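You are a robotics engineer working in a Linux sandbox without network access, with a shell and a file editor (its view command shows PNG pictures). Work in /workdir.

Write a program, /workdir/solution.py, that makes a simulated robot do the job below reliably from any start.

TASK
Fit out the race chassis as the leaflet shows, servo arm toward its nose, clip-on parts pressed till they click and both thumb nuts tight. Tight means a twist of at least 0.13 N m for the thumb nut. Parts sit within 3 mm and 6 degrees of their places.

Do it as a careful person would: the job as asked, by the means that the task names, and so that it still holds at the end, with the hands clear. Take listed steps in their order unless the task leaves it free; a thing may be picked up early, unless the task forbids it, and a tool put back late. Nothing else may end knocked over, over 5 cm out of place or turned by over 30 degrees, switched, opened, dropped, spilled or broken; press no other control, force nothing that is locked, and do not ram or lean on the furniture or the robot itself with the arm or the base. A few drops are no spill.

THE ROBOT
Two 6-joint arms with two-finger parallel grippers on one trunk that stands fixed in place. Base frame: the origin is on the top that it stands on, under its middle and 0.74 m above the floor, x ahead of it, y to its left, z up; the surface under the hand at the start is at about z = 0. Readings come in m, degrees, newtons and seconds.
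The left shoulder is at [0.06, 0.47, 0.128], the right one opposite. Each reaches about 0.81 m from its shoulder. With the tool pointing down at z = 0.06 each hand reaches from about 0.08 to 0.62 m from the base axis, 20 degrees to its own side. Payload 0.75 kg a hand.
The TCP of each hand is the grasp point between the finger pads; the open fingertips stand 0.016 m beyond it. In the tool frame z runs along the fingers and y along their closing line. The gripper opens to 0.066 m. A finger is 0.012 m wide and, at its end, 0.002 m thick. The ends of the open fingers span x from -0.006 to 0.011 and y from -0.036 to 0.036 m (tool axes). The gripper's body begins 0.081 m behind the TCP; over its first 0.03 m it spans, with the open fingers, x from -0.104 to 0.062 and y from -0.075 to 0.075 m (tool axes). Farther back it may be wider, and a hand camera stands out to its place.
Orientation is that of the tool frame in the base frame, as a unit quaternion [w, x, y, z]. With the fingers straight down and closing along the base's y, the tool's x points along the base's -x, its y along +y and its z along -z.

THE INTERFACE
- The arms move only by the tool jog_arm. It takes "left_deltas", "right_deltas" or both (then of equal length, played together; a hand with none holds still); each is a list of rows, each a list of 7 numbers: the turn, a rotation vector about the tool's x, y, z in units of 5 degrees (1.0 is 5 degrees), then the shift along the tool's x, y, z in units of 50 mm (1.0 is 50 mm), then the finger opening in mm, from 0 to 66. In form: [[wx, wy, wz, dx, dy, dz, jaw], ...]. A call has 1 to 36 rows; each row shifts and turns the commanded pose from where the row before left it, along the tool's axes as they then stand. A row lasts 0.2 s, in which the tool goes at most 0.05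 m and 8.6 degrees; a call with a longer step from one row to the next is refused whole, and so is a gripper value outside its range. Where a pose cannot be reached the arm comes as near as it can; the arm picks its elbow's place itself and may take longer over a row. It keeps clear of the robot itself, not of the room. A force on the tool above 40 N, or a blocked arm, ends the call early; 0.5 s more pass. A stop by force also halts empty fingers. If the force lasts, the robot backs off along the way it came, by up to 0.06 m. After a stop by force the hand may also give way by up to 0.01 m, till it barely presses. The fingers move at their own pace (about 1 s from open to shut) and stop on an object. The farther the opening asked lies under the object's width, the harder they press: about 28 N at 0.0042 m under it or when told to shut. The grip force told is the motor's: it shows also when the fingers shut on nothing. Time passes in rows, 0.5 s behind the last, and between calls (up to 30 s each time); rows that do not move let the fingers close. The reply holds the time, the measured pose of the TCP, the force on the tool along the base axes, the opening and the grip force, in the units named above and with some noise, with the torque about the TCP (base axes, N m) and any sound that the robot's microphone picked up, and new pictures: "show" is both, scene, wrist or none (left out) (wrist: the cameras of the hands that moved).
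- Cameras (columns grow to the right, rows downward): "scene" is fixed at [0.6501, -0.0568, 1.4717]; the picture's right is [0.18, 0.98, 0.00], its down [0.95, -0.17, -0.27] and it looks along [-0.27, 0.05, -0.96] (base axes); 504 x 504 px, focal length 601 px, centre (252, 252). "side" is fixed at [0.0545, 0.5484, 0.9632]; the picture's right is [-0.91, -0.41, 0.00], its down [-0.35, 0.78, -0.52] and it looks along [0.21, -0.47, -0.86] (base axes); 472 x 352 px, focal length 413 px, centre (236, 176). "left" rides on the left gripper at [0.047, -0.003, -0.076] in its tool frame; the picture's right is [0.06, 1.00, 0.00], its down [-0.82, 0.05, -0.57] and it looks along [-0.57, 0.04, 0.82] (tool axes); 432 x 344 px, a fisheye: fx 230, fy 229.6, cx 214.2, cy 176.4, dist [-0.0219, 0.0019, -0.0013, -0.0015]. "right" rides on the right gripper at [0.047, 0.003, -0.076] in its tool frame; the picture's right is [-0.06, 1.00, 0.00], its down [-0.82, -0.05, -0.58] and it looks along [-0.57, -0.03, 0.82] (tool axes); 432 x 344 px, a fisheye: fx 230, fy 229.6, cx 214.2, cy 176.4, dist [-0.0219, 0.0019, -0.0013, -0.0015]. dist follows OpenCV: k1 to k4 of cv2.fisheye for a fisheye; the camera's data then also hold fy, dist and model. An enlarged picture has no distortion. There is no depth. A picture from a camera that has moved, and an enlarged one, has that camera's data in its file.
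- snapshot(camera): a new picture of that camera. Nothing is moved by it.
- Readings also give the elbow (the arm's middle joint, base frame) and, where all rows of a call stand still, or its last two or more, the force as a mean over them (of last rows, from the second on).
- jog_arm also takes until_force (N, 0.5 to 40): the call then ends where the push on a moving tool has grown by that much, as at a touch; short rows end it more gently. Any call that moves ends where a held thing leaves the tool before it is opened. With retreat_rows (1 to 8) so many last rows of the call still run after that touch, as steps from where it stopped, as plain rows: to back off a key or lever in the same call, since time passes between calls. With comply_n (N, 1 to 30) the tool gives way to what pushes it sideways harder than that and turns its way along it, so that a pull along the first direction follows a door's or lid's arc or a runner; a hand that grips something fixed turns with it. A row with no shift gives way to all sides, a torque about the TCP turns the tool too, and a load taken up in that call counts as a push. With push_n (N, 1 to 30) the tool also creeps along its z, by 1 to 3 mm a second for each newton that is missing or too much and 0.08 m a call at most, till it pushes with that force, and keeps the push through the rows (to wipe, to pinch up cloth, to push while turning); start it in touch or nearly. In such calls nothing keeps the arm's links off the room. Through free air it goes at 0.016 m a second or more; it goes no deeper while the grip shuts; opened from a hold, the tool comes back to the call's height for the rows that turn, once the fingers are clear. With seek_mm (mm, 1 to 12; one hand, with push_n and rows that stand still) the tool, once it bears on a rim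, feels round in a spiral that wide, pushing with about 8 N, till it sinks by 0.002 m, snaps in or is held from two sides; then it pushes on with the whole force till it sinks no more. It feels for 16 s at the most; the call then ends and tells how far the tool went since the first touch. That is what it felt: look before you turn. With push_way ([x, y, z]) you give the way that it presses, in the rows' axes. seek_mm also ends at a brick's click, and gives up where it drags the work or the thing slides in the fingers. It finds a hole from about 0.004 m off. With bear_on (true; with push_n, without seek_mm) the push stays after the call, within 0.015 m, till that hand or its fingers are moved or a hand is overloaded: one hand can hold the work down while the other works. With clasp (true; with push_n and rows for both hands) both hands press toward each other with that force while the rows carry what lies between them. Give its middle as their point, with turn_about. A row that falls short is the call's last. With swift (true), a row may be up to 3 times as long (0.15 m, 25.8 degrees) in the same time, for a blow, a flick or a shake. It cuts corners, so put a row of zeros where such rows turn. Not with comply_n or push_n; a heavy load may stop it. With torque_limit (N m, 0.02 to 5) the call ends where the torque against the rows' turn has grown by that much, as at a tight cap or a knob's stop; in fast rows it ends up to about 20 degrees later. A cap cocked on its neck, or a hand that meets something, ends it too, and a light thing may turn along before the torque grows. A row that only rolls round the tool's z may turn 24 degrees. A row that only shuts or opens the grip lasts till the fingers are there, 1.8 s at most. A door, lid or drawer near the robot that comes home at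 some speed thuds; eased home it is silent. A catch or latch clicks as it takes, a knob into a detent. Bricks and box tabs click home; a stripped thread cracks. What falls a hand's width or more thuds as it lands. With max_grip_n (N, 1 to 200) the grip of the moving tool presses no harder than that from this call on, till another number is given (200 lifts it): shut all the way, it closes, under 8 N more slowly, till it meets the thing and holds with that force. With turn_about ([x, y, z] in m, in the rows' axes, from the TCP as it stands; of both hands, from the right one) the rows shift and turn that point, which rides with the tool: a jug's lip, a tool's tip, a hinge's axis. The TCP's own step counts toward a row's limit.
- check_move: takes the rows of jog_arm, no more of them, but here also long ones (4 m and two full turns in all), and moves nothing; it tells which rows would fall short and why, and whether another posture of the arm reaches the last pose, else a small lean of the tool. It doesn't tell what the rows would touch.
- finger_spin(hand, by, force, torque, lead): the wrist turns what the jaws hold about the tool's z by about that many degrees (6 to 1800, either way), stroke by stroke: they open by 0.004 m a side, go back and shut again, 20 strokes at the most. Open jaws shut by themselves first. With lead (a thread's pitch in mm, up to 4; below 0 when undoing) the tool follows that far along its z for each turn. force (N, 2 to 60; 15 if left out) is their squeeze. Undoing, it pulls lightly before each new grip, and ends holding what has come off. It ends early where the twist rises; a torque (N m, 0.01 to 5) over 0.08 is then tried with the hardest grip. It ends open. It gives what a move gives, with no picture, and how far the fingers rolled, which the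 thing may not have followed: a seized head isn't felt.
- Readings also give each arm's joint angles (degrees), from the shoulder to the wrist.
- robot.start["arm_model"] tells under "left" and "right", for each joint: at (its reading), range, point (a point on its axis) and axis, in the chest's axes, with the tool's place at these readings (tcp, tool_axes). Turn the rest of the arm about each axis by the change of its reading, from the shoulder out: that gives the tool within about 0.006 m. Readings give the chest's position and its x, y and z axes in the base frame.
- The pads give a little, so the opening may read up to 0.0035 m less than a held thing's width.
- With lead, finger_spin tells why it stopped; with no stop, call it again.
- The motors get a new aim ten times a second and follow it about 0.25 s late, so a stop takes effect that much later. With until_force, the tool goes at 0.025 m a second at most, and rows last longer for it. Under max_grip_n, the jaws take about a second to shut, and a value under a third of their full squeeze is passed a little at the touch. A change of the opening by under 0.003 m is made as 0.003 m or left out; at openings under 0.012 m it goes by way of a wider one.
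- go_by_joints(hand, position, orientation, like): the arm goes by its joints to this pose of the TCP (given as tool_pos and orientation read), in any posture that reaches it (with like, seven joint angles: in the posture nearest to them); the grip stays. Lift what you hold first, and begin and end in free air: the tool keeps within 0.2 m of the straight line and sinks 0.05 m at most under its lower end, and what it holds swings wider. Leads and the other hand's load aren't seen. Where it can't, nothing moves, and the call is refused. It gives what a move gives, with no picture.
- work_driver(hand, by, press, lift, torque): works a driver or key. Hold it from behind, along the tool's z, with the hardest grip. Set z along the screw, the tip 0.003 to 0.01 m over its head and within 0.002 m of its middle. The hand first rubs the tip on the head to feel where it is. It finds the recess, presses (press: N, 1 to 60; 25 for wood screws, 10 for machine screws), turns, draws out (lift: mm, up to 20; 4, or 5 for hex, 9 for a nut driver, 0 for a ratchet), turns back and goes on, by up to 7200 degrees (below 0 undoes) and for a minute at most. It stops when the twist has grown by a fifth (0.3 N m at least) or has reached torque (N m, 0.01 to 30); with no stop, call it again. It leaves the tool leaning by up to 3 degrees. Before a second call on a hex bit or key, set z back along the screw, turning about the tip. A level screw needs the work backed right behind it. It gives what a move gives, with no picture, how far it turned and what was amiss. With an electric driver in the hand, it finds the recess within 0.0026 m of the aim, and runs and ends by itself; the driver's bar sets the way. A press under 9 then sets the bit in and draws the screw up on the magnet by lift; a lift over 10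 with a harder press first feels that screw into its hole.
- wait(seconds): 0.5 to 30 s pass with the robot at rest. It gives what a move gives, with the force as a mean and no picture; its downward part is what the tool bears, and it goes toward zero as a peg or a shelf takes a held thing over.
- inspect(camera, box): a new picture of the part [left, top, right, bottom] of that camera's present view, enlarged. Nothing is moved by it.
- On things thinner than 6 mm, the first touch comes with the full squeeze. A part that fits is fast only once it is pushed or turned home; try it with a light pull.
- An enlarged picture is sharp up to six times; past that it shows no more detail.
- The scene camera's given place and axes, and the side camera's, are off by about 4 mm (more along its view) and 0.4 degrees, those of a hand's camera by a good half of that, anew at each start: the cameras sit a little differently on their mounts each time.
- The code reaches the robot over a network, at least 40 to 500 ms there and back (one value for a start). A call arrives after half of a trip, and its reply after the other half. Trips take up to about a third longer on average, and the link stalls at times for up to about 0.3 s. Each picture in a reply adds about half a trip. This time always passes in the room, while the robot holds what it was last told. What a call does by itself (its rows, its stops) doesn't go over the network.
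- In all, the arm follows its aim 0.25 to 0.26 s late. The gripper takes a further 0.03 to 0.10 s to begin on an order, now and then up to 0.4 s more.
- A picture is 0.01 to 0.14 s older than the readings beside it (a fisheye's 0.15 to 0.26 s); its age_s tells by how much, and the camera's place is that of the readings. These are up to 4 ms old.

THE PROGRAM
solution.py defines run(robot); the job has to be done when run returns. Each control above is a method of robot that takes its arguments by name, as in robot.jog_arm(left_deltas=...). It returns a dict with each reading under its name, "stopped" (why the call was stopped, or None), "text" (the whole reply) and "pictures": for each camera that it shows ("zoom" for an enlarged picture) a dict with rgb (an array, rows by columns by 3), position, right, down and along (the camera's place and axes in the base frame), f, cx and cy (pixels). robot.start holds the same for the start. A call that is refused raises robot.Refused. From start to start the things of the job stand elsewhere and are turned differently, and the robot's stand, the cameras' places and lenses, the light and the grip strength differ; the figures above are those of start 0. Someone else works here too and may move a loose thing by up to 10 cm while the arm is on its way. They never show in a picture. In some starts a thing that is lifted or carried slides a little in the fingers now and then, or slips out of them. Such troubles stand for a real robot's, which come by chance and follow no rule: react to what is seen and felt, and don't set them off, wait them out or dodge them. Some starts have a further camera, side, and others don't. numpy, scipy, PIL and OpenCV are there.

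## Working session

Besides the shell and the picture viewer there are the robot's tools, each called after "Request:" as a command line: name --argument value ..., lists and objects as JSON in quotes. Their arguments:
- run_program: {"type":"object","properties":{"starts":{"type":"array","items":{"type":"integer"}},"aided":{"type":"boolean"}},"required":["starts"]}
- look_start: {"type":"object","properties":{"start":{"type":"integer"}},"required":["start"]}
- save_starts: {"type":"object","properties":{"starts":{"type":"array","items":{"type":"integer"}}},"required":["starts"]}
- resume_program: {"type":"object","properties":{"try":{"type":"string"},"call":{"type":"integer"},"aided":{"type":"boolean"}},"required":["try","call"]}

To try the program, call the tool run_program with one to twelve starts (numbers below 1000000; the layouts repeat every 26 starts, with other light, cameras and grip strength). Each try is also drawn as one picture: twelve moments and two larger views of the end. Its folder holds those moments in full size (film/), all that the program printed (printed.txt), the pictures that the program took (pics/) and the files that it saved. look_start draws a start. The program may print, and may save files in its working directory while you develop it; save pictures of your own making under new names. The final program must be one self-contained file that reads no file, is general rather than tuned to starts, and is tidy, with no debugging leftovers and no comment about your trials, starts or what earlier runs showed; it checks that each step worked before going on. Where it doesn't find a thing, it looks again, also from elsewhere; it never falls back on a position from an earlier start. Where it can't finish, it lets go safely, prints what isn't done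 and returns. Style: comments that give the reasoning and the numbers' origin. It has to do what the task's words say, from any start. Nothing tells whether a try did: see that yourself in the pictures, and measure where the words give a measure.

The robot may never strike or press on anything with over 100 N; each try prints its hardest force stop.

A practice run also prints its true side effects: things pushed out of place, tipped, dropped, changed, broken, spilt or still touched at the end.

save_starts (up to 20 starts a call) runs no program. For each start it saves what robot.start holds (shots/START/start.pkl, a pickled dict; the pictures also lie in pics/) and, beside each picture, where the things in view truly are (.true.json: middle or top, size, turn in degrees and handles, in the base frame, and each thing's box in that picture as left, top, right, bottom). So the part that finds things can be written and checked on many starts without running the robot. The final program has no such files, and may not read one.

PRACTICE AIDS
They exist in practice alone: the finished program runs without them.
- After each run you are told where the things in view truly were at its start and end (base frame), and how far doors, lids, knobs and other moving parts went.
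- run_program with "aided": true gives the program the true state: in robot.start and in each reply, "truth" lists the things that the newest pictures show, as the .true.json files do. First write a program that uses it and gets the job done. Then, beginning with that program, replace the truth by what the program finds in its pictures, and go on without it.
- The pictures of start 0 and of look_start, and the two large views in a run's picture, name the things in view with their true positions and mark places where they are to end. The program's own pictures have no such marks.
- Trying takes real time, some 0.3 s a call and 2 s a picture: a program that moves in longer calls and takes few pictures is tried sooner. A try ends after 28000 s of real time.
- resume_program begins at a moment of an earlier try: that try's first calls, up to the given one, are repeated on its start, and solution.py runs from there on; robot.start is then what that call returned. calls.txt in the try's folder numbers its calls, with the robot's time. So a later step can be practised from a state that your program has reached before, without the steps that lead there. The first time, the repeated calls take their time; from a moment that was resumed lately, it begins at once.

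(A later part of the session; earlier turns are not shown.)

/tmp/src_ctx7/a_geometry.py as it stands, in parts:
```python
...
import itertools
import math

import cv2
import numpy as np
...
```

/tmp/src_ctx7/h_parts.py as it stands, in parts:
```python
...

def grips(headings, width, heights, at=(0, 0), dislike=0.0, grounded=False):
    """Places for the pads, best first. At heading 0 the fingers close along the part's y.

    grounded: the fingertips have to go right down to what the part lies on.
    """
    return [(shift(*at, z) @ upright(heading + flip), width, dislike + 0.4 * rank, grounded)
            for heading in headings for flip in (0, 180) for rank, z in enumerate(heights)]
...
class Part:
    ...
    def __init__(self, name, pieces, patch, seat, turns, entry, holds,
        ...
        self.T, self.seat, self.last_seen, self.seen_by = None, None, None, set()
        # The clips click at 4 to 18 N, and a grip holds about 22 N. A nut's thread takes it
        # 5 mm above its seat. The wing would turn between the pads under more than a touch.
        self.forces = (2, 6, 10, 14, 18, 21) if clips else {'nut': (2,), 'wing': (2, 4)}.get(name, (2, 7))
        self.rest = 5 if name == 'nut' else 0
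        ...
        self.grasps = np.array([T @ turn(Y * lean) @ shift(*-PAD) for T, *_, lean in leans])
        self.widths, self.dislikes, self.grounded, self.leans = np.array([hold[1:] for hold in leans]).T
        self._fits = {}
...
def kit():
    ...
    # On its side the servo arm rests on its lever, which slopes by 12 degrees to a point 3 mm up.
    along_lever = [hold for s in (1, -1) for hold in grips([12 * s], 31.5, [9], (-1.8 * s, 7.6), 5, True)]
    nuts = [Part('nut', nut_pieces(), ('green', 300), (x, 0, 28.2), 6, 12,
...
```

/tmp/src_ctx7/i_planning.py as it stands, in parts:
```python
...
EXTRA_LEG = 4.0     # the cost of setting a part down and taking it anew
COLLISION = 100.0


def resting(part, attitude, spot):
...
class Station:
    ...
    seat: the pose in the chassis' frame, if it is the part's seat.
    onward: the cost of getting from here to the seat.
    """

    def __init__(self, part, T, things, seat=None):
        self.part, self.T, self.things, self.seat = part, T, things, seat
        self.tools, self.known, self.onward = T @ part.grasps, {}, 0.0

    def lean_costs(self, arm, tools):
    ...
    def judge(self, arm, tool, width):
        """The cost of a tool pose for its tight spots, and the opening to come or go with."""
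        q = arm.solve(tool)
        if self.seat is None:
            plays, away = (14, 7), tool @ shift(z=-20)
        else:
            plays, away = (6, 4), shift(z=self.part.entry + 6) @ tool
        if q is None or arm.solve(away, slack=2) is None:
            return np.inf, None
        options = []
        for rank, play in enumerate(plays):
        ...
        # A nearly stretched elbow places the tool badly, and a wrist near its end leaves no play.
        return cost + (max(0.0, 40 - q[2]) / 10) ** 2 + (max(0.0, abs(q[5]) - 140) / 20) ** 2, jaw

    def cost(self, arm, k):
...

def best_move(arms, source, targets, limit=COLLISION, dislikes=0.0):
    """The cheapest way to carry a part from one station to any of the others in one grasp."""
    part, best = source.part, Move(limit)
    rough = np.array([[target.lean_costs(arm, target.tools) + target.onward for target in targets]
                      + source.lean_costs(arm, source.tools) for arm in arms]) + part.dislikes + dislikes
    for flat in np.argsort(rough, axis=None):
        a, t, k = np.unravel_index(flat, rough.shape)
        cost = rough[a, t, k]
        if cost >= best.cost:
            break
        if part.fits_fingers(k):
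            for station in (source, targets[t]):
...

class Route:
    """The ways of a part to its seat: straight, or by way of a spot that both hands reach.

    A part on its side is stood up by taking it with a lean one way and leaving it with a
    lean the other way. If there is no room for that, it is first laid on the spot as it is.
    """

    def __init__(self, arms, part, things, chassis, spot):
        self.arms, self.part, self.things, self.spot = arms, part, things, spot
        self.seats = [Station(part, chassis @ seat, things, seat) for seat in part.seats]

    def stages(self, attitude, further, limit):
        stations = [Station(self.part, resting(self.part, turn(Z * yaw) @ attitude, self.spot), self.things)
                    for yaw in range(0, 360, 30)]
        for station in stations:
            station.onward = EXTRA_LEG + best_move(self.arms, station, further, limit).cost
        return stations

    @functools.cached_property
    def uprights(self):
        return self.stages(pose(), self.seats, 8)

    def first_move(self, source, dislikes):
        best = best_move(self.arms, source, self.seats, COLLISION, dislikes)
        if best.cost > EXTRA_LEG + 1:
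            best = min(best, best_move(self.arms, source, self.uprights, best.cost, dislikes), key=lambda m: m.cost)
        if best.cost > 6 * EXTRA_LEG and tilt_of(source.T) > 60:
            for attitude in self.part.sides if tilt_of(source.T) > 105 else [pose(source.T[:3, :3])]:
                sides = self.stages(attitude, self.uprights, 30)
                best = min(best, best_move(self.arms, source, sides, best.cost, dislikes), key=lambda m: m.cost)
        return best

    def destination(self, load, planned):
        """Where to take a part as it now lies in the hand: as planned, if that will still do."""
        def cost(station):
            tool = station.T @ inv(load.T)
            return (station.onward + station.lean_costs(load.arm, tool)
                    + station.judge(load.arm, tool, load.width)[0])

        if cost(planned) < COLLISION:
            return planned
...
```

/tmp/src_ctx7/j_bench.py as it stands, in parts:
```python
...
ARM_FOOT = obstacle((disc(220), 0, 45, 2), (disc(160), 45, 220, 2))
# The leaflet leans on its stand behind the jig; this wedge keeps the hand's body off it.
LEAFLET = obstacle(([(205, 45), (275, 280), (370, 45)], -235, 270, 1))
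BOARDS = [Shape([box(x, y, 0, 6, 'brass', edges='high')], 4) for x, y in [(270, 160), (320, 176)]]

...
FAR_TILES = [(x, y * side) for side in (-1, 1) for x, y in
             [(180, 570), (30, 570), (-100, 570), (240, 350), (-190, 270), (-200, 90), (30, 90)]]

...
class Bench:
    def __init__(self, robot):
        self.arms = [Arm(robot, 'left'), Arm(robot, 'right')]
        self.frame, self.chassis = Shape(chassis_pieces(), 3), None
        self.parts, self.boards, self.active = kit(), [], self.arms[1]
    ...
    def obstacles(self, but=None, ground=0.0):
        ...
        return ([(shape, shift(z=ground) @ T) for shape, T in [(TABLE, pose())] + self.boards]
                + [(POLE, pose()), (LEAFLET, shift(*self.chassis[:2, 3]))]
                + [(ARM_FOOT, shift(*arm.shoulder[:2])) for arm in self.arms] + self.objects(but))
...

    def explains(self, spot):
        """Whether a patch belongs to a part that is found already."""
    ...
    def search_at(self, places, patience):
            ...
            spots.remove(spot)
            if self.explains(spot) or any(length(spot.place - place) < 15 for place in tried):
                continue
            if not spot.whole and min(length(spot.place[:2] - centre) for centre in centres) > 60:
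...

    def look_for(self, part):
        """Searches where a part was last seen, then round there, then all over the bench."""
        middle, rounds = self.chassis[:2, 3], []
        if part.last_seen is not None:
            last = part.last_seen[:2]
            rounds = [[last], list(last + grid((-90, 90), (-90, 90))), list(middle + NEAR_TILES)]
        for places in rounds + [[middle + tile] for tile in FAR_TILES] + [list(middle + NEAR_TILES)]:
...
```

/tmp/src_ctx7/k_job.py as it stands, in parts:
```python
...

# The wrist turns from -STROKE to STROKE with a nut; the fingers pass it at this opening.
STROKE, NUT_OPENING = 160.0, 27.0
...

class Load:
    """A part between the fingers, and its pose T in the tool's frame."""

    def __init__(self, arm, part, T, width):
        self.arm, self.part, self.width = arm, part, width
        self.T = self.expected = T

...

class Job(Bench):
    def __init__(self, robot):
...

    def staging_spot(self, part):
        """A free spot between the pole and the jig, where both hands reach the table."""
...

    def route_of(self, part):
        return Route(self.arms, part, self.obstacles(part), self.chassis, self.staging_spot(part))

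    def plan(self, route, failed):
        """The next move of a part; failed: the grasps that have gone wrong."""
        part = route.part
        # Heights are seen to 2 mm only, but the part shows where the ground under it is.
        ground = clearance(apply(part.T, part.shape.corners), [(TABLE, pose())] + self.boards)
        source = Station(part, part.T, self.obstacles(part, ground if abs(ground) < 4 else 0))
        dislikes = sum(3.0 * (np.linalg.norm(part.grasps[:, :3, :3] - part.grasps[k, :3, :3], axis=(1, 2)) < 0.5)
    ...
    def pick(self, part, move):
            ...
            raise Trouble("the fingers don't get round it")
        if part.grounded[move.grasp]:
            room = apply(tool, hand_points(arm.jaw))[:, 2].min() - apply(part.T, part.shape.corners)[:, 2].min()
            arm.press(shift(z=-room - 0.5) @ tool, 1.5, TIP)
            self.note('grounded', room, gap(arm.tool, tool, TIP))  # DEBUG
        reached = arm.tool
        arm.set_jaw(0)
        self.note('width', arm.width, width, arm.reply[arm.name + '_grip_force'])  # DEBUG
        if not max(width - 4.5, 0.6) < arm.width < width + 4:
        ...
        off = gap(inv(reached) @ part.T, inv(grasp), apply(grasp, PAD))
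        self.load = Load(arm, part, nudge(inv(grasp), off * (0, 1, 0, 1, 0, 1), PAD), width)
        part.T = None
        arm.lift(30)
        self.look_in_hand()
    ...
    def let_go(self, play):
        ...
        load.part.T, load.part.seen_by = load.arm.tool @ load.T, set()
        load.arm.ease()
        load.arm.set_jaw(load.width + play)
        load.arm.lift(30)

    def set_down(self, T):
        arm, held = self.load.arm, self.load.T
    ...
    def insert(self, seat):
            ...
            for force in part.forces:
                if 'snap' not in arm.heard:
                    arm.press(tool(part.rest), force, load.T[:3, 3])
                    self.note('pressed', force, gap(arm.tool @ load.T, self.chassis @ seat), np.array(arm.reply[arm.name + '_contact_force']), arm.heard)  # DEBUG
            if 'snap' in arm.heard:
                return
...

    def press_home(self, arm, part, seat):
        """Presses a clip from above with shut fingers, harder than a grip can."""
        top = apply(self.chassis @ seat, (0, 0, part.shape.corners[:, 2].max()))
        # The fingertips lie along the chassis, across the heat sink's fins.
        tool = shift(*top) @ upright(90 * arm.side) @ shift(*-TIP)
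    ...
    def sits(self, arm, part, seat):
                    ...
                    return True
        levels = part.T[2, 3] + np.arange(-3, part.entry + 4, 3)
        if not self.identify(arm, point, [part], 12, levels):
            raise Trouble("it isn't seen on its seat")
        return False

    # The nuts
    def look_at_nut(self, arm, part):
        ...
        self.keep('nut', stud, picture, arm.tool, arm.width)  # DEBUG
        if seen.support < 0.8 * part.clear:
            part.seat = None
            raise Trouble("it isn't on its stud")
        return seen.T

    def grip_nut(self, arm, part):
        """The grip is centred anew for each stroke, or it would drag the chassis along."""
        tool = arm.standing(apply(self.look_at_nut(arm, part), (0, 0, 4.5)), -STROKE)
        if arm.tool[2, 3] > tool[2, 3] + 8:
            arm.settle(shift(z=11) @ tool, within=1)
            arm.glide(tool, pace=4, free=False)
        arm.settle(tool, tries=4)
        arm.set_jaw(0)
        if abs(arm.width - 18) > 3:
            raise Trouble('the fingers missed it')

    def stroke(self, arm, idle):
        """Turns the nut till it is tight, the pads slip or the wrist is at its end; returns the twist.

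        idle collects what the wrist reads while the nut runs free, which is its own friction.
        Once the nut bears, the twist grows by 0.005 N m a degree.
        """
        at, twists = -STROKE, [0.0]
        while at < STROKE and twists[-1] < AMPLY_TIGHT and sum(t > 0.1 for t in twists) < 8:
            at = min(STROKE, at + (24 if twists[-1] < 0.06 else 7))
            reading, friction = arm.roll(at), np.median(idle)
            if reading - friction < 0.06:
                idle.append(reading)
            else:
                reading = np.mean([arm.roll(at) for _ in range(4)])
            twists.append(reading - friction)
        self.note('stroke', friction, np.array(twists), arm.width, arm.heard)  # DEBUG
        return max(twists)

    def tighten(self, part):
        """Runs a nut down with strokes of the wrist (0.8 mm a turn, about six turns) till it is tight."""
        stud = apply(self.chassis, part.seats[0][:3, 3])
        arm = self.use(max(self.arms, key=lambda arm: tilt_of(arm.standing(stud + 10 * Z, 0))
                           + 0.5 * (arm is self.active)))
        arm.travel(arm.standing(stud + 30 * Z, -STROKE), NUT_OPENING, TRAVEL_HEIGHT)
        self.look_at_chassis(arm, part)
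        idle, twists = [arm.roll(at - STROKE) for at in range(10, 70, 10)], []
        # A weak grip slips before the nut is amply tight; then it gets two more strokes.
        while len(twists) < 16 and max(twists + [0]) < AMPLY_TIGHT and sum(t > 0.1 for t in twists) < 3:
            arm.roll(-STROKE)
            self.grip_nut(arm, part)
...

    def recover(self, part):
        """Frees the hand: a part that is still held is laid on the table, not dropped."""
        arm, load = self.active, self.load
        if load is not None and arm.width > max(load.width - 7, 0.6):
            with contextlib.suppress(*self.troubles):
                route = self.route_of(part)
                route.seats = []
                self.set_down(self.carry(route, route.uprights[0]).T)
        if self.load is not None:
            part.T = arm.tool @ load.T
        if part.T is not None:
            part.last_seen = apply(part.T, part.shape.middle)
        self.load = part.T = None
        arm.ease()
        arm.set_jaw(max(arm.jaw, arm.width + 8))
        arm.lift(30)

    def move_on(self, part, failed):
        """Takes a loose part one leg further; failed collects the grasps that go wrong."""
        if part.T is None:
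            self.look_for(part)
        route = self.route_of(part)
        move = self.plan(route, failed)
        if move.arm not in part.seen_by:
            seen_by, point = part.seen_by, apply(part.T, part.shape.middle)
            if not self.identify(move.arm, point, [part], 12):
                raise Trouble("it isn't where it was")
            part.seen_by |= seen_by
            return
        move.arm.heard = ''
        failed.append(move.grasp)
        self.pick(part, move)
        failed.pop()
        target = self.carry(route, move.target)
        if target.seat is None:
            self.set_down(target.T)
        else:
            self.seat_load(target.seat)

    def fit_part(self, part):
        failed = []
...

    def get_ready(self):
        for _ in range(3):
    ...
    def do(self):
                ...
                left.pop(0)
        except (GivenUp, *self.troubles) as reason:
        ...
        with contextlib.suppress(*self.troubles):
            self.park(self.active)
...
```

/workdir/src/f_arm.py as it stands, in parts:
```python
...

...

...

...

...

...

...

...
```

View /workdir/pics/m.png

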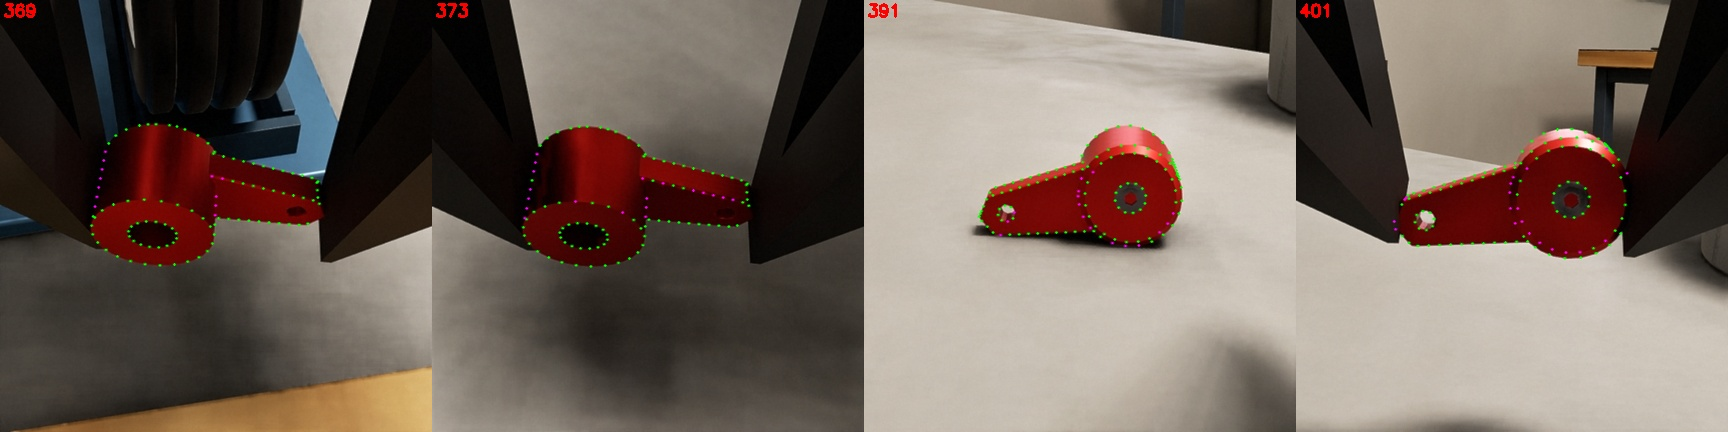

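```bash
cd /workdir && awk '/plan nut/{f=1} f' runs/028_start36/printed.txt | grep -v "chassis\|in hand" | head -40 | cut -c1-170
```

```text
[575] plan nut left seat 3.99 lean 25.0 pad [0. 0. 9.] w 18.6 ground -0.07 tilts 24.45 24.56
[580] hover 0.61 [-4.76  0.56 -4.66  0.72  0.37  0.44]
[586] at grasp [ 0.03  0.09  0.28 -0.12 -0.16  0.57]
[587] width 17.7 18.6 32.9
[599] over seat [-0.02 -0.08 -0.17  0.43  0.33 16.  ]
[606] over seat [-0.06  0.03  0.13 -0.08  0.46 12.86]
[607] pressed 2 [-0.26  0.01 -0.47 -0.28  0.08  6.16] [ 1.8 -1.   7.5] 
[609] seated 0.29 6.24 0.45
[625] nut 0.65 [ 0.09  0.07  4.71  0.53 -0.65  5.88]
[644] stroke 0.03 [ 0.    0.    0.    0.03  0.05  0.01  0.04  0.04  0.02  0.05  0.04  0.04 -0.01  0.03  0.01] 17.4 
[649] nut 0.63 [ 0.08  0.05  0.96  0.48 -0.43  4.64]
[666] stroke 0.05 [ 0.    0.03  0.02  0.01  0.04 -0.01  0.04  0.04  0.02  0.01 -0.03  0.03  0.02  0.02  0.01] 17.7 
[671] nut 0.59 [ 0.08  0.01 -4.13  0.75 -0.79  4.22]
[693] stroke 0.05 [ 0.    0.01 -0.    0.01  0.04  0.01 -0.03 -0.01  0.01 -0.01 -0.01  0.02 -0.   -0.   -0.07] 17.7 
[698] nut 0.58 [ 0.08 -0.   -5.48  0.88 -1.53  3.38]
[717] stroke 0.05 [ 0.    0.   -0.03 -0.03 -0.    0.05 -0.03  0.01 -0.03 -0.02  0.02  0.02  0.05  0.01  0.  ] 17.4 
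[722] nut 0.64 [ 0.07  0.09 10.35  0.48 -0.29  2.85]
[738] stroke 0.05 [ 0.   -0.    0.03  0.01  0.01 -0.03 -0.    0.01 -0.   -0.03 -0.   -0.01  0.01  0.01  0.04] 17.7 
[743] nut 0.63 [ 0.09  0.05  6.05  0.35 -0.1   2.1 ]
[761] stroke 0.05 [ 0.   -0.02  0.01  0.01 -0.04 -0.03 -0.03  0.02 -0.02 -0.04 -0.03  0.04 -0.    0.01 -0.02] 17.4 
[766] nut 0.63 [0.08 0.1  8.13 0.55 0.79 1.4 ]
[799] stroke 0.05 [ 0.   -0.02  0.01 -0.02 -0.01 -0.01 -0.02 -0.02 -0.04  0.03  0.02  0.05  0.01  0.09  0.04  0.01] 17.1 
[804] nut 0.61 [0.06 0.02 0.53 0.39 0.93 0.8 ]
nut: stopped in row 5 (left hand): the held thing left the tool; the commanded pose is now the measured one; trying again
[882] nut 0.63 [ 0.1  -0.08 -3.29  0.24 -1.13  1.61]
nut: stopped in row 5 (left hand): the held thing left the tool; the commanded pose is now the measured one; trying again
[921] nut 0.63 [ 0.08 -0.06 -4.11  0.39 -0.83  1.28]
nut: stopped in row 2 (left hand): the held thing left the tool; the commanded pose is now the measured one; trying again
[953] nut 0.61 [ 0.07 -0.05 -4.18  0.6  -0.37  1.17]
nut: stopped in row 5 (left hand): the held thing left the tool; the commanded pose is now the measured one; trying again
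[995] nut 0.64 [ 0.07 -0.06 -7.25  0.18 -0.8   0.74]
nut: stopped in row 2 (left hand): the held thing left the tool; the commanded pose is now the measured one; trying again
[1028] nut 0.64 [ 0.07 -0.08 -6.84  0.49 -0.8   0.96]
nut: stopped in row 5 (left hand): the held thing left the tool; the commanded pose is now the measured one; trying again
[1063] nut 0.64 [ 0.07 -0.08 -7.36  0.18 -0.68  0.79]
nut: stopped in row 5 (left hand): the held thing left the tool; the commanded pose is now the measured one; trying again
[1100] nut 0.62 [ 0.09 -0.02 -7.62  0.28 -0.52  0.64]
nut: stopped in row 2 (left hand): the held thing left the tool; the commanded pose is now the measured one; trying again
[1152] nut 0.64 [ 0.12  0.02 11.68  0.54 -0.69  0.91]
[1160] stroke -0.0 [0.   0.21] 17.7 
```

```bash
cd /workdir && awk '/plan nut/{f++} f>=2' runs/028_start36/printed.txt | head -40 | cut -c1-170
```

```text
[1163] plan nut left seat 0.0 lean 0.0 pad [0. 0. 7.] w 18.6 ground 0.2 tilts 0.57 0.36
[1168] hover 0.61 [ 0.31  0.59 -0.14  0.28  0.91 -0.09]
[1173] at grasp [-0.01 -0.02 -0.   -0.21 -0.43  0.42]
[1174] width 17.7 18.6 32.9
[1176] in hand 0.51 [ 0.14  0.   -0.28 -0.22 -0.5   0.05]  17.7
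[1181] in hand 0.61 [ 0.06 -0.56 -0.05  0.05 -0.01  0.06]  17.7
[1182] chassis 0.79 240 [-0.03 -0.07 -0.06 -0.2  -1.37  0.02]
[1186] over seat [-0.09  0.04 -0.12  0.02  0.11 17.15]
[1187] in hand 0.6 [ 0.07 -0.09 -0.04 -0.01 -0.01  0.01]  17.7
[1188] chassis 0.83 204 [ 0.07 -0.04 -0.   -0.03  0.43  0.34]
[1191] over seat [ 0.01  0.11 -0.19 -0.28  0.24 12.57]
[1192] pressed 2 [-0.13 -0.01 -0.19 -0.51  0.06  5.18] [ 2.5 -5.1  8.5] 
[1193] in hand 0.56 [-0.43 -0.55 -0.62  0.06  0.02 -0.06]  17.7
[1194] chassis 0.84 194 [ 0.07  0.03  0.06 -0.29  0.48 -0.17]
[1194] seated 0.51 5.41 0.59
[1201] chassis 0.61 367 [ 0.15 -0.04  0.15  0.3   0.29  0.17]
[1209] nut 0.62 [ 0.03 -0.02  1.68  0.29 -0.63  5.68]
[1228] stroke 0.02 [ 0.   -0.01  0.01 -0.03  0.02  0.01 -0.   -0.02 -0.02 -0.03  0.03  0.02 -0.02 -0.01 -0.03] 17.7 
[1233] nut 0.17 [ -0.03  -0.01 -10.67   1.19   4.91   5.11]
nut: it isn't on its stud; trying again
Not done: the nut can't be found; not fitted: nut, wing, clamp
cpu 104 calls 1319
```

```bash
cd /workdir && python - <<'E'
def sub(p,pairs):
    s=open(p).read()
    for a,b in pairs:
        assert s.count(a)==1,(p,a,s.count(a))
        s=s.replace(a,b)
    open(p,'w').write(s)
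sub('src/f_arm.py',[
("    def __init__(self, robot, name):\n        self.robot, self.name, self.side = robot, name, -1 if name == 'left' else 1\n",
 "    def __init__(self, robot, name, sounds):\n        self.robot, self.name, self.side = robot, name, -1 if name == 'left' else 1\n"),
("        self.trim, self.heard = np.zeros((2, 6)), ''\n","        self.trim, self.sounds = np.zeros((2, 6)), sounds\n"),
("        self.width = 1000 * reply[self.name + '_gripper_width']\n        self.reply = reply\n",
 "        self.width, self.squeeze = 1000 * reply[self.name + '_gripper_width'], reply[self.name + '_grip_force']\n        self.reply = reply  # DEBUG\n"),
("        self.heard += reply.get('heard') or ''\n        return reply\n",
 "        self.sounds += re.findall('snap|pop', reply.get('heard') or '')\n        return reply\n\n"
 "    def idle_aim(self):\n        \"\"\"The aim at which the joints carry the arm and no more; at any other, they creep.\"\"\"\n        return self.reading + self.lead(self.joints).mean(0)\n\n"
 "    def lose_step(self, why):\n        \"\"\"After a stop the robot holds the arm where it is, and counts further rows from there.\"\"\"\n        self.aim, self.in_step = self.idle_aim(), False\n        raise Stopped(why)\n"),
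("np.clip(self.reading + self.lead(self.joints).mean(0), JOINTS_LOW, JOINTS_HIGH)","np.clip(self.idle_aim(), JOINTS_LOW - 6, JOINTS_HIGH + 4)"),
("                self.aim, self.in_step = self.reading.copy(), False\n                raise Stopped(reply['stopped'] or 'out of reach')\n",
 "                self.lose_step(reply['stopped'] or 'out of reach')\n"),
("        if np.abs(surplus).min(0).max() > 2:\n            # That is more than friction: the robot's command isn't what it is taken to be.\n            self.aim, self.in_step = self.reading.copy(), False\n            raise Stopped('the arm fell behind')\n",
 "        if self.reading[2] < JOINTS_LOW[2] + 2:\n            return\n        if np.abs(surplus).min(0).max() > 2:\n            # That is more than friction: the robot's command isn't what it is taken to be.\n            self.lose_step('the arm fell behind')\n"),
("start[:3, 3]), slack=6)","start[:3, 3]), slack=10)"),
("        self.play([self.reading + self.lead(self.joints).mean(0)], hold=1)\n","        self.play([self.idle_aim()], hold=1)\n"),
("    def set_jaw(self, jaw):\n        self.play([self.aim], jaw, hold=2)","    def set_jaw(self, jaw, limit=200):\n        self.play([self.aim], jaw, hold=2, max_grip_n=limit)"),
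("        \"\"\"Takes the load off the joints, so that the hand doesn't spring when it lets go.\"\"\"","        \"\"\"Takes the load off the joints, so that the hand neither creeps nor springs when it lets go.\"\"\""),
])
sub('src/a_geometry.py',[("import math\n","import math\nimport re\n")])
E
python - <<'E'
import pickle,glob,collections
c=collections.Counter()
for f in glob.glob('/workdir/runs/028*/log.pkl'):
    for e in pickle.load(open(f,'rb'))[1:]:
        if not isinstance(e[3],str): c[e[0],e[3].get('heard')]+=1
print(c)
E
cat t27.py | head -30
```

```text
Counter({('jog_arm', None): 3851, ('inspect', None): 1134, ('go_by_joints', None): 36, ('jog_arm', 'snap'): 15, ('jog_arm', 'thud'): 2, ('jog_arm', 'pop'): 1})
import sys,io,contextlib,numpy as np
from replay import replay
out=[]
def patch(G,F):
    G['Job'].show=lambda *a,**k:None
    G['Job'].note=lambda *a,**k:None
    old=G['Arm'].learn_lead
    def ll(s,asked):
        su=s.aim-s.reading-s.lead(s.joints);best=su[np.abs(su).argmin(0),range(6)]
        c=s.rates(s.joints)@best
        if np.abs(best).max()>0.9: print(F.k,s.name,'q4',round(s.joints[2],1),'surplus',best,'cart',c,'trim',s.trim[:,2])
        old(s,asked)
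    G['Arm'].learn_lead=ll
try: replay(sys.argv[1],patch)
except ValueError: pass
```

```bash
cd /workdir && cat > ed.py <<'E'
def sub(p,pairs):
    s=open(p).read()
    for a,b in pairs:
        if isinstance(a,tuple):
            assert s.count(a[0])==1,(p,a[0],s.count(a[0]))
            i=s.index(a[0]);j=s.index(a[1],i) if a[1] else len(s);s=s[:i]+b+s[j:]
        else:
            assert s.count(a)==1,(p,a,s.count(a));s=s.replace(a,b)
    open(p,'w').write(s)
E
python - <<'E'
from ed import sub
sub('src/i_planning.py',[
('''    onward: the cost of getting from here to the seat.
    """
''','''    onward: the cost of getting from here to the seat.
    rests: the pose that the part comes to when it is let go here.
    """
'''),
("        self.tools, self.known, self.onward = T @ part.grasps, {}, 0.0\n","        self.tools, self.known, self.onward, self.rests = T @ part.grasps, {}, 0.0, T\n"),
('''        if q is None or arm.solve(away, slack=2) is None:
            return np.inf, None
''','''        q_away = arm.solve(away)
        if q is None or q_away is None:
            return np.inf, None
'''),
("        return cost + (max(0.0, 40 - q[2]) / 10) ** 2 + (max(0.0, abs(q[5]) - 140) / 20) ** 2, jaw\n",
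 "        elbow, twist = min(q[2], q_away[2]), abs(q[5])\n        return cost + (max(0.0, 46 - elbow) / 8) ** 2 + (max(0.0, twist - 140) / 20) ** 2, jaw\n"),
("        q = arm.solve(tool)\n        if self.seat is None:\n","        if self.seat is None:\n"),
("        q_away = arm.solve(away)\n","        q, q_away = arm.solve(tool), arm.solve(away)\n"),
(("def best_move(","    for flat in"),'''def best_move(arms, source, targets, limit=COLLISION, dislikes=0.0):
    """The cheapest way to carry a part from one station to any of the others in one grasp."""
    part, best = source.part, Move(limit)
    if not targets:
        return best
    rough = np.array([[target.lean_costs(arm, target.tools) + target.onward for target in targets]
                      + source.lean_costs(arm, source.tools) for arm in arms]) + part.dislikes + dislikes
    # A frail grip is kept for short ways, and can't press a part home.
    rough += part.frail * np.array([[0.05 * length(gap(target.T, source.T)[3:]) if target.seat is None
                                     else COLLISION] for target in targets])
'''),
(("class Route:",None),'''class Route:
    """The ways of a part to its seat: straight, or by way of a free spot on the table.

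    A part on its side is stood up by taking it with a lean one way and leaving it with a
    lean the other way. If there is no room for that, it is first laid on a spot as it is.
    """

    def __init__(self, arms, part, things, chassis, spots):
        self.arms, self.part, self.things, self.spots = arms, part, things, spots
        self.seats = [Station(part, chassis @ seat, things, seat) for seat in part.seats]

    def stages(self, attitude, spot, further, limit):
        """The headings of a part on a spot from which one of the further stations is in reach."""
        stations = []
        for yaw in range(0, 360, 30):
            station = Station(self.part, resting(self.part, turn(Z * yaw) @ attitude, spot), self.things)
            move = best_move(self.arms, station, further, limit)
            station.onward = EXTRA_LEG + move.cost
            stations += [station] if move.arm else []
        return stations

    @functools.cache
    def uprights(self, spot):
        return self.stages(pose(), spot, self.seats, 8)

    @functools.cache
    def nearly_uprights(self, spot):
        """Let go within 20 degrees of upright, a part drops flat: none tips over short of 39."""
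        stations = list(self.uprights(spot))
        for upright_one, tilt in itertools.product(self.uprights(spot), tipped(20, 4, 1)):
            stations.append(Station(self.part, resting(self.part, pose(upright_one.T[:3, :3]) @ tilt, spot), self.things))
            stations[-1].onward, stations[-1].rests = upright_one.onward + 1, upright_one.T
        return stations

    def first_move(self, source, dislikes):
        tilt = tilt_of(source.T)
        best = best_move(self.arms, source, self.seats, COLLISION, dislikes)

        def better(stations):
            move = best_move(self.arms, source, stations, best.cost, dislikes)
            return move if move.arm else best

        for rank, spot in enumerate(self.spots):
            if best.cost > EXTRA_LEG + 1 + 2 * rank:
                best = better(self.nearly_uprights(spot) if tilt > 60 else self.uprights(spot))
        for rank, spot in enumerate(self.spots):
            if best.cost > 5 * EXTRA_LEG + 2 * rank and tilt > 60:
                for attitude in self.part.sides if tilt > 105 else [pose(source.T[:3, :3])]:
                    best = better(self.stages(attitude, spot, self.nearly_uprights(spot), 25))
        return best

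    def destination(self, load, planned):
        """Where to take a part as it now lies in the hand: as planned, if that will still do."""
        def cost(station):
            tool = station.T @ inv(load.T)
            return (station.onward + station.lean_costs(load.arm, tool)
                    + station.judge(load.arm, tool, load.width)[0])

        if planned is not None and cost(planned) < COLLISION:
            return planned
        stations = [] if planned is None else [planned] + self.seats
        stations += [station for spot in self.spots for station in self.nearly_uprights(spot)]
        return min(stations, key=cost)
'''),
])
sub('src/h_parts.py',[
("def grips(headings, width, heights, at=(0, 0), dislike=0.0, grounded=False):","def grips(headings, width, heights, at=(0, 0), dislike=0.0, frail=False):"),
("    grounded: the fingertips have to go right down to what the part lies on.\n","    frail: the fingertips have to go right down to the table, and catch a mere point.\n"),
("dislike + 0.4 * rank, grounded)","dislike + 0.4 * rank, frail)"),
("self.widths, self.dislikes, self.grounded, self.leans","self.widths, self.dislikes, self.frail, self.leans"),
("grips([12 * s], 31.5, [9], (-1.8 * s, 7.6), 5, True)","grips([12 * s], 31.5, [9], (-1.8 * s, 7.6), 2, True)"),
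("        self.forces = (2, 6, 10, 14, 18, 21) if clips","        self.forces = (2, 6, 10, 14, 18) if clips"),
("        # The clips click at 4 to 18 N, and a grip holds about 22 N. A nut's thread takes it\n        # 5 mm above its seat. The wing would turn between the pads under more than a touch.\n",
 "        # The clips click at 4 to 18 N. A nut's thread takes it 5 mm above its seat.\n        # The wing would turn between the pads under more than a touch.\n"),
])
E
```

```text
(no output)
```

```bash
cd /workdir && python - <<'E'
from ed import sub
sub('src/i_planning.py',[
(("class Route:",None),'''class Route:
    """The ways of a part to its seat: straight, or by way of a free spot on the table.

    A part on its side is stood up by taking it with a lean one way and leaving it with a
    lean the other way. If there is no room for that, it is first laid on a spot as it is.
    """

    def __init__(self, arms, part, things, chassis, spots):
        self.arms, self.part, self.things, self.spots = arms, part, things, spots
        self.seats = [Station(part, chassis @ seat, things, seat) for seat in part.seats]
        self.uprights = functools.cache(lambda spot: self.stages(pose(), spot, self.seats, 8))

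    def station(self, attitude, spot, onward=0.0):
        station = Station(self.part, resting(self.part, pose(attitude[:3, :3]), np.array(spot)), self.things)
        station.onward = onward
        return station

    def stages(self, attitude, spot, further, limit):
        """The headings of a part on a spot from which one of the further stations is in reach."""
        stations = []
        for heading in HEADINGS:
            station = self.station(heading @ attitude, spot)
            move = best_move(self.arms, station, further, limit)
            station.onward = EXTRA_LEG + move.cost
            stations += [station] if move.arm else []
        return stations

    def nearly_uprights(self, spot):
        """Let go within 20 degrees of upright, a part drops flat: none tips over short of 39."""
        stations = list(self.uprights(spot))
        for level, tilt in itertools.product(self.uprights(spot), tipped(20, 4, 1)):
            stations.append(self.station(level.T @ tilt, spot, level.onward + 1))
            stations[-1].rests = level.T
        return stations

    def first_move(self, source, dislikes):
        """The spots are weighed in their order, and only while the best way so far is a dear one."""
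        best, tilt = best_move(self.arms, source, self.seats, COLLISION, dislikes), tilt_of(source.T)

        def better(stations):
            move = best_move(self.arms, source, stations, best.cost, dislikes)
            return move if move.arm else best

        for rank, spot in enumerate(self.spots):
            if best.cost > EXTRA_LEG + 1 + 2 * rank:
                best = better(self.nearly_uprights(spot) if tilt > 60 else self.uprights(spot))
        for rank, spot in enumerate(self.spots):
            if best.cost > 4 * EXTRA_LEG + 2 * rank and tilt > 60:
                for attitude in self.part.sides if tilt > 105 else [source.T]:
                    best = better(self.stages(attitude, spot, self.nearly_uprights(spot), 25))
        return best

    def destination(self, load, planned=None):
        """Where to take a part as it now lies in the hand: as planned, if that will still do."""
        def cost(station):
            tool = station.T @ inv(load.T)
            lean = station.lean_costs(load.arm, tool)
            return station.onward + lean + (station.judge(load.arm, tool, load.width)[0] if lean < np.inf else 0)

        if planned is not None and cost(planned) < COLLISION:
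            return planned
        stations = [self.station(heading @ attitude, spot, EXTRA_LEG + tilt_of(attitude) / 10)
                    for attitude in [pose()] + tipped(90, 4, 1) for heading in HEADINGS for spot in self.spots]
        return min(stations if planned is None else [planned] + self.seats + stations, key=cost)
'''),
("COLLISION = 100.0\n","COLLISION = 100.0\nHEADINGS = [turn(Z * yaw) for yaw in range(0, 360, 30)]\n"),
])

sub('src/j_bench.py',[
("        self.arms = [Arm(robot, 'left'), Arm(robot, 'right')]\n","        self.sounds = []\n        self.arms = [Arm(robot, 'left', self.sounds), Arm(robot, 'right', self.sounds)]\n"),
('''# The leaflet leans on its stand behind the jig; this wedge keeps the hand's body off it.
LEAFLET = obstacle(([(205, 45), (275, 280), (370, 45)], -235, 270, 1))
''','''# From the chassis: the leaflet on its stand behind the jig (a wedge that keeps the hand's
# body off it), the wiring chart at the far left, and the back wall.
FURNITURE = obstacle(([(205, 45), (275, 280), (370, 45)], -235, 270, 1),
                     (rect(230, 320, at=(225, 750)), 0, 270, 2), (rect(100, 2000, at=(460, 0)), 0, 900, 2))
'''),
("(LEAFLET, shift(*self.chassis[:2, 3]))","(FURNITURE, shift(*self.chassis[:2, 3]))"),
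('''[(180, 570), (30, 570), (-100, 570), (240, 350), (-190, 270), (-200, 90), (30, 90)]]''',
 '''[(170, 520), (20, 520), (-120, 520), (240, 350), (-190, 270), (-200, 90), (200, 90)]]'''),
('''            if self.explains(spot) or any(length(spot.place - place) < 15 for place in tried):
''','''            if not self.in_range(spot.place) or self.explains(spot) or any(
                    length(spot.place - place) < 15 for place in tried):
'''),
('''    def explains(self, spot):''','''    def in_range(self, point):
        """Whether a point lies on the bench's bare top; other things, and a green mat, lie beyond."""
        x, y = point[:2] - self.chassis[:2, 3]
        return point[0] > -20 and x < 330 and -600 < y < 540

    def explains(self, spot):'''),
])

sub('src/k_job.py',[
(("# The wrist turns from -STROKE","class Load"),'''# The wrist turns from -STROKE to STROKE with a nut, which is one call; the fingers pass the
# nut at this opening.
STROKE, NUT_OPENING = 145.0, 27.0
# A nut is tight from 0.13 N m on, and the pads slip on it at about 0.2 N m.
TWIST = 0.15
# The pads' friction holds a push of this share of the squeeze.
HOLDING = 0.56
# A firm squeeze would shoot a part away if a frail grip lost it.
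FRAIL_SQUEEZE = 8


'''),
('''    def __init__(self, arm, part, T, width):
        self.arm, self.part, self.width = arm, part, width
''','''    def __init__(self, arm, part, T, width, frail):
        self.arm, self.part, self.width, self.frail = arm, part, width, frail
'''),
(("    def staging_spot(","    def plan("),'''    def route_of(self, part):
        """Parts are laid aside between the pole and the jig, where both hands reach the table."""
        x, others = (self.chassis[0, 3] - 132 + 55) / 2, self.objects(part)[1:] + self.boards
        spots = [(x, 0), (x + 10, 100), (x + 10, -100), (x + 25, 200), (x + 25, -200)]
        free = [spot for spot in spots if all(
            shape.distance(apply(inv(T), [(*spot, 6)]))[0] > part.shape.radius + 8 for shape, T in others)]
        return Route(self.arms, part, self.obstacles(part), self.chassis, free or spots)

'''),
('''        if part.grounded[move.grasp]:
''','''        frail = part.frail[move.grasp]
        if frail:
'''),
('''        reached = arm.tool
        arm.set_jaw(0)
''','''        arm.ease()
        reached = arm.tool
        arm.set_jaw(0, FRAIL_SQUEEZE if frail else 200)
'''),
("PAD), width)\n        part.T = None\n","PAD), width, frail)\n        part.T = None\n"),
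(("    def set_down(","    def press_home("),'''    def set_down(self, station):
        load, T = self.load, station.T
        arm, held = load.arm, load.T
        arm.glide(shift(z=5) @ T @ inv(held), pace=4)
        arm.settle(shift(z=4) @ T @ inv(held), held[:3, 3], within=1.5, tries=2)
        arm.press(shift(z=-1) @ T @ inv(held), 0.5 if load.frail else 3, held[:3, 3])
        self.note('set down', gap(arm.tool @ held, T))  # DEBUG
        self.let_go(14)
        load.part.T = station.rests

    @property
    def clicked(self):
        """A clip snaps as it takes, and pops if it is pulled off again."""
        return self.sounds[-1:] == ['snap']

    def hover(self, seat, aside):
        """Brings the load to just above its seat, judging both afresh as it comes down."""
        load = self.load
        arm, part = load.arm, load.part
        for height in (part.entry + 5, part.entry + 1.5):
            if height < part.entry + 2:
                self.look_in_hand()
            self.look_at_chassis(arm, part, [load.thing()])
            tool = self.chassis @ seat @ shift(z=height) @ inv(load.T) @ shift(x=aside)
            arm.glide(tool, pace=3)
            arm.settle(tool, load.T[:3, 3])
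            self.note('over seat', gap(arm.tool @ load.T, self.chassis @ seat))  # DEBUG

    def insert(self, seat):
        """Lowers the load onto its seat and presses it in; lifts it and tries anew if it catches."""
        load = self.load
        arm, part = load.arm, load.part
        # The camera judges worst along the tool's x, so further tries go to either side along it.
        for aside in (0, 0.9, -0.9, 0, 1.7, -1.7):
            if not self.clicked:
                self.hover(seat, aside)
            tool = self.chassis @ seat @ shift(z=part.rest) @ inv(load.T) @ shift(x=aside)
            for force in part.forces:
                # Going on where the part slides in the fingers would only set them on its host.
                if force < HOLDING * arm.squeeze and arm.tool[2, 3] > tool[2, 3] - 1.5:
                    arm.press(tool, force, load.T[:3, 3])
                    self.note('pressed', force, gap(arm.tool @ load.T, self.chassis @ seat), np.array(arm.reply[arm.name + '_contact_force']), self.sounds)  # DEBUG
                if self.clicked:
                    return
            arm.ease()
            self.look_in_hand()
            self.look_at_chassis(arm, part, [load.thing()])
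            self.note('seated', *misfit(part, arm.tool @ load.T, self.chassis @ seat))  # DEBUG
            if self.clicked or has_entered(part, arm.tool @ load.T, self.chassis @ seat):
                return
            arm.lift(part.entry + 8 - misfit(part, arm.tool @ load.T, self.chassis @ seat)[1])
            self.look_in_hand()
        raise Trouble("it doesn't go onto its seat")

'''),
('''            if 'snap' not in arm.heard:
                arm.press(tool, force, TIP)
                self.note('top press', force, gap(arm.tool, tool, TIP), arm.heard)  # DEBUG
''','''            if not self.clicked:
                arm.press(tool, force, TIP)
                self.note('top press', force, gap(arm.tool, tool, TIP), self.sounds)  # DEBUG
'''),
('''class Job(Bench):''','''def has_entered(part, T, seat):
    """Whether a part is past what it could catch on, so that a push would take it home."""
    sideways, upward, turned = misfit(part, T, seat)
    return sideways < 4 and turned < 8 and -5 < upward - part.rest < (0.6 * part.entry if part.clips else 3)


class Job(Bench):'''),
(("    def grip_nut(","    def recover("),'''    def grip_nut(self, arm, part):
        """The grip is centred anew for each stroke, or it would drag the chassis along."""
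        nut = self.look_at_nut(arm, part)
        tool = arm.standing(apply(nut, (0, 0, 4.5)), -STROKE)
        if arm.tool[2, 3] > tool[2, 3] + 8:
            arm.settle(shift(z=11) @ tool, within=1)
            arm.glide(tool, pace=4, free=False)
        arm.settle(tool, tries=4)
        arm.ease()
        arm.set_jaw(0)
        if abs(arm.width - 18) > 3:
            raise Trouble('the fingers missed it')
        if misfit(part, nut, self.chassis @ part.seat)[1] > part.rest - 0.8:
            # The thread takes a nut only under a light push.
            arm.press(arm.tool, 1.5, TIP)

    def stroke(self, arm):
        """Turns the nut till its twist stops the wrist; returns after how many degrees, if it did."""
        start, stopped_at = arm.tool, None
        try:
            arm.roll(STROKE, torque_limit=TWIST)
        except Stopped as stop:
            if 'torque' not in str(stop):
                raise
            stopped_at = arm.joints[5] * arm.side + STROKE
        self.note('stroke', stopped_at, gap(arm.tool, start, TIP)[3:], arm.width, arm.reply[arm.name + '_ft_torque'][2])  # DEBUG
        if length(gap(arm.tool, start, TIP)[3:5]) > 3.5 and stopped_at is None:
            raise Trouble('the fingers rolled off it')
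        arm.ease()
        arm.set_jaw(NUT_OPENING)
        if not arm.in_step:
            arm.lift(20)
            arm.fall_in_step()
        arm.roll(-STROKE)
        return stopped_at

    def tighten(self, part):
        """Runs a nut down: six turns of 0.8 mm take eight strokes.

        It is tight once the twist stops a stroke right at its start, for the second time.
        """
        stud = apply(self.chassis, part.seat[:3, 3])
        arm = self.use(max(self.arms, key=lambda arm: tilt_of(arm.standing(stud + 10 * Z, 0))
                           + 0.5 * (arm is self.active)))
        arm.travel(arm.standing(stud + 30 * Z, -STROKE), NUT_OPENING)
        self.look_at_chassis(arm, part)
        stops = []
        for _ in range(18):
            self.grip_nut(arm, part)
            stopped_at = self.stroke(arm)
            stops = [] if stopped_at is None else stops + [stopped_at]
            if len(stops) > 1 and stopped_at < 35:
                return arm.lift(20)
        raise Trouble("it doesn't get tight")

    # One part after the other

    def make_sure_of(self, arm, part, seat):
        """Finishes with a part that lies on its seat, out of the fingers."""
        if part.clips and not self.clicked:
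            self.press_home(arm, part, seat)
        if part.name == 'nut' or self.sits(arm, part, seat):
            part.seat = seat
            if part.clips and not self.clicked:
                self.doubts.append(f'the {part.name} sits right, but gave no click')
        elif self.clicked:
            part.seat = seat
            self.doubts.append(f'the {part.name} clicked, but looks askew')

'''),
(("    def recover(","    def get_ready("),'''    def recover(self, part):
        """Frees the hand: a part that is still held is laid on the table, not dropped."""
        arm, load = self.active, self.load
        if load is not None and arm.width > max(load.width - 7, 0.6) and not self.clicked:
            with contextlib.suppress(*self.troubles):
                route = self.route_of(part)
                self.set_down(self.carry(route, route.destination(load)))
        if self.load is not None:
            part.T = arm.tool @ load.T
        if part.T is not None:
            part.last_seen = apply(part.T, part.shape.middle)
        self.load = part.T = None
        with contextlib.suppress(*self.troubles):
            arm.ease()
            arm.set_jaw(max(arm.jaw, arm.width + 8))
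            arm.lift(30)

    def move_on(self, part, failed):
        """Takes a loose part one leg further; failed collects the grasps that go wrong."""
        if part.T is None:
            self.look_for(part)
            for seat in part.seats:
                if has_entered(part, part.T, self.chassis @ seat):
                    return self.make_sure_of(self.active, part, seat)
        route = self.route_of(part)
        move = self.plan(route, failed)
        if move.arm not in part.seen_by:
            seen_by, point = part.seen_by, apply(part.T, part.shape.middle)
            if not self.identify(move.arm, point, [part], 12):
                raise Trouble("it isn't where it was")
            part.seen_by |= seen_by
            return
        self.sounds.clear()
        failed.append(move.grasp)
        self.pick(part, move)
        failed.pop()
        target = self.carry(route, move.target)
        if target.seat is None:
            return self.set_down(target)
        self.insert(target.seat)
        self.let_go(6)
        self.make_sure_of(move.arm, part, target.seat)

    def fit_part(self, part):
        failed = []
        self.sounds.clear()
        for _ in range(20):
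            try:
                if part.seat is None:
                    self.move_on(part, failed)
                if part.seat is not None:
                    if part.name == 'nut':
                        self.tighten(part)
                    return
            except self.troubles as trouble:
                print(f'{part.name}: {trouble}; trying again')
                self.recover(part)
        raise GivenUp(f"the {part.name} won't go on")

'''),
('''        if seen.support < 0.8 * part.clear:
            part.seat = None
''','''        if seen.support < 0.8 * part.clear:
            part.T, part.seat = self.place_of(part), None
'''),
])
E
sed -i "s/Load(arms\[n\],J.parts\[k\],T,w)/Load(arms[n],J.parts[k],T,w,False)/; s/'offsets mount trim aim jaw in_step heard'/'offsets mount trim aim jaw in_step'/" mkresume.py; grep -n "distance" src/b_shapes.py | head; sed -n '/def distance/,/^$/p' src/b_shapes.py
```

```text
136:    def distance(self, points):
    def distance(self, points):
        """Distance of points from the shape; a little short of the truth off its edges."""
        over = points @ self.planes[:, :3].T - self.planes[:, 3]
        return np.maximum.reduceat(over, self.first_plane, axis=1).min(1)
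```

```bash
cd /workdir && python - <<'E'
from ed import sub
sub('src/j_bench.py',[
('''    def look_for(self, part):
        """Searches where a part was last seen, then round there, then all over the bench."""
        middle, rounds = self.chassis[:2, 3], []
        if part.last_seen is not None:
            last = part.last_seen[:2]
''','''    def look_on_seat(self, arm, part):
        seat = self.chassis @ part.seats[0]
        point = apply(seat, part.shape.middle)
        if self.face(arm, point, 150 + part.shape.radius, 32, 0):
            self.look_at_chassis(arm, part)
        return self.identify(arm, point, [part], 12, seat[2, 3] + np.arange(-3, part.entry + 4, 3))

    def look_for(self, part):
        """Searches where a part was last seen, then round there, then all over the bench."""
        middle, rounds = self.chassis[:2, 3], []
        if part.last_seen is not None:
            last = part.last_seen[:2]
            if length(last - apply(self.chassis, part.seats[0][:3, 3])[:2]) < 50:
                self.look_on_seat(self.active, part)
'''),
])
sub('src/k_job.py',[
('''        levels = part.T[2, 3] + np.arange(-3, part.entry + 4, 3)
        if not self.identify(arm, point, [part], 12, levels):
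            raise Trouble("it isn't seen on its seat")
        return False
''','''        if not self.look_on_seat(arm, part):
            raise Trouble("it isn't seen on its seat")
        return False
'''),
('''        except (GivenUp, *self.troubles) as reason:
            self.doubts.append(f"{reason}; not fitted: {', '.join(part.name for part in left)}")
''','''        except Exception as reason:
            # Whatever has gone wrong, the hand still lets go and clears away.
            import traceback; traceback.print_exc()  # DEBUG
            self.doubts.append(f"{reason}; not fitted: {', '.join(part.name for part in left)}")
            if self.load is not None:
                self.recover(self.load.part)
'''),
])
E
cat > t_plan.py <<'E'
"""planner costs for parts on their side at the staging spots and on the board, all chassis places"""
import sys,time,pickle,numpy as np,build,glob
build.build(['rec.py']);exec(open('solution.py').read())
S=pickle.load(open('states/028_start37_641.pkl','rb'))
class F:
    start=S['start'];Refused=KeyError
J=Job(F());J.note=lambda *a:None
names=sys.argv[1].split(',')
rng=np.random.default_rng(1)
for cx,cy in [(325,-15),(375,35),(325,-115),(375,-65),(325,85)]:
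    J.chassis=shift(cx,cy+10,28)@pose(S['chassis'][:3,:3]);J.boards=[(BOARDS[1],shift(cx+10,cy+325)),(BOARDS[0],shift(cx+10,cy-300))]
    for name in names:
        k=[p.name for p in J.parts].index(name);part=J.parts[k]
        for i,p in enumerate(J.parts): p.seat=p.seats[0] if i<k else None;p.T=None
        side=-1 if name in('heat sink',) else 1
        att=turn(Z*rng.uniform(0,360))@(turn(Y*90)@turn(Z*-12) if name=='servo arm' else turn(X*90))
        part.T=shift(z=6)@resting(part,att,np.array([cx+rng.uniform(-100,100),cy+side*rng.uniform(270,380)]))
        out=[];t=time.time()
        for leg in range(4):
            route=J.route_of(part)
            try: m=J.plan(route,[])
            except Trouble: out.append('NONE');break
            out.append(f"{m.arm.name[0]} c{m.cost:.1f} w{part.widths[m.grasp]:.0f} {180-tilt_of(m.source.tools[m.grasp]):.0f}>{180-tilt_of(m.target.tools[m.grasp]):.0f} "+('seat' if m.target.seat is not None else f"t{tilt_of(m.target.T):.0f}@{m.target.T[0,3]:.0f},{m.target.T[1,3]:.0f}"))
            if m.target.seat is not None: break
            part.T=m.target.rests
        print(cx,cy,name,len(route.spots),' | '.join(out),f'{time.time()-t:.0f}s',flush=True)
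E
export OMP_NUM_THREADS=1 OPENBLAS_NUM_THREADS=1; (timeout 560 python t_plan.py "servo arm,clamp" > /tmp/p1.txt 2>&1 &) ; sleep 2; timeout 550 python t_plan.py "nut,heat sink"; cat /tmp/p1.txt
```

```text
325 -15 nut 5 l c7.3 w19 55>35 seat 1s
325 -15 heat sink 4 r c11.1 w28 35>35 t20@134,-95 | r c0.4 w44 0>0 seat 3s
375 35 nut 5 l c7.8 w19 40>30 t20@150,2 | l c0.0 w19 0>0 seat 1s
375 35 heat sink 5 r c11.1 w28 35>35 t20@154,-3 | r c0.4 w44 0>0 seat 4s
325 -115 nut 5 l c7.3 w19 55>35 seat 3s
325 -115 heat sink 4 r c11.5 w28 30>40 t20@124,-5 | r c0.4 w44 0>0 seat 3s
375 -65 nut 5 l c7.7 w19 35>35 t20@148,2 | r c0.0 w19 0>0 seat 4s
375 -65 heat sink 5 r c11.1 w28 35>35 t20@154,-0 | r c0.4 w44 0>0 seat 2s
325 85 nut 5 l c8.0 w19 30>40 t20@133,102 | l c0.0 w19 0>0 seat 2s
325 85 heat sink 5 r c11.1 w28 35>35 t20@124,-5 | l c0.4 w44 0>0 seat 4s
325 -15 servo arm 5 l c16.7 w13 3>3 t90@123,-10 | r c10.6 w32 35>36 t20@130,-6 | l c0.1 w16 0>0 seat 10s
325 -15 clamp 4 l c8.2 w52 30>40 t20@133,102 | r c0.2 w52 5>5 seat 1s
375 35 servo arm 5 l c16.5 w13 2>2 t90@146,10 | l c10.5 w32 30>41 t20@143,6 | l c0.1 w16 0>0 seat 8s
375 35 clamp 5 l c8.2 w52 35>35 t20@150,2 | r c0.2 w52 5>5 seat 1s
```

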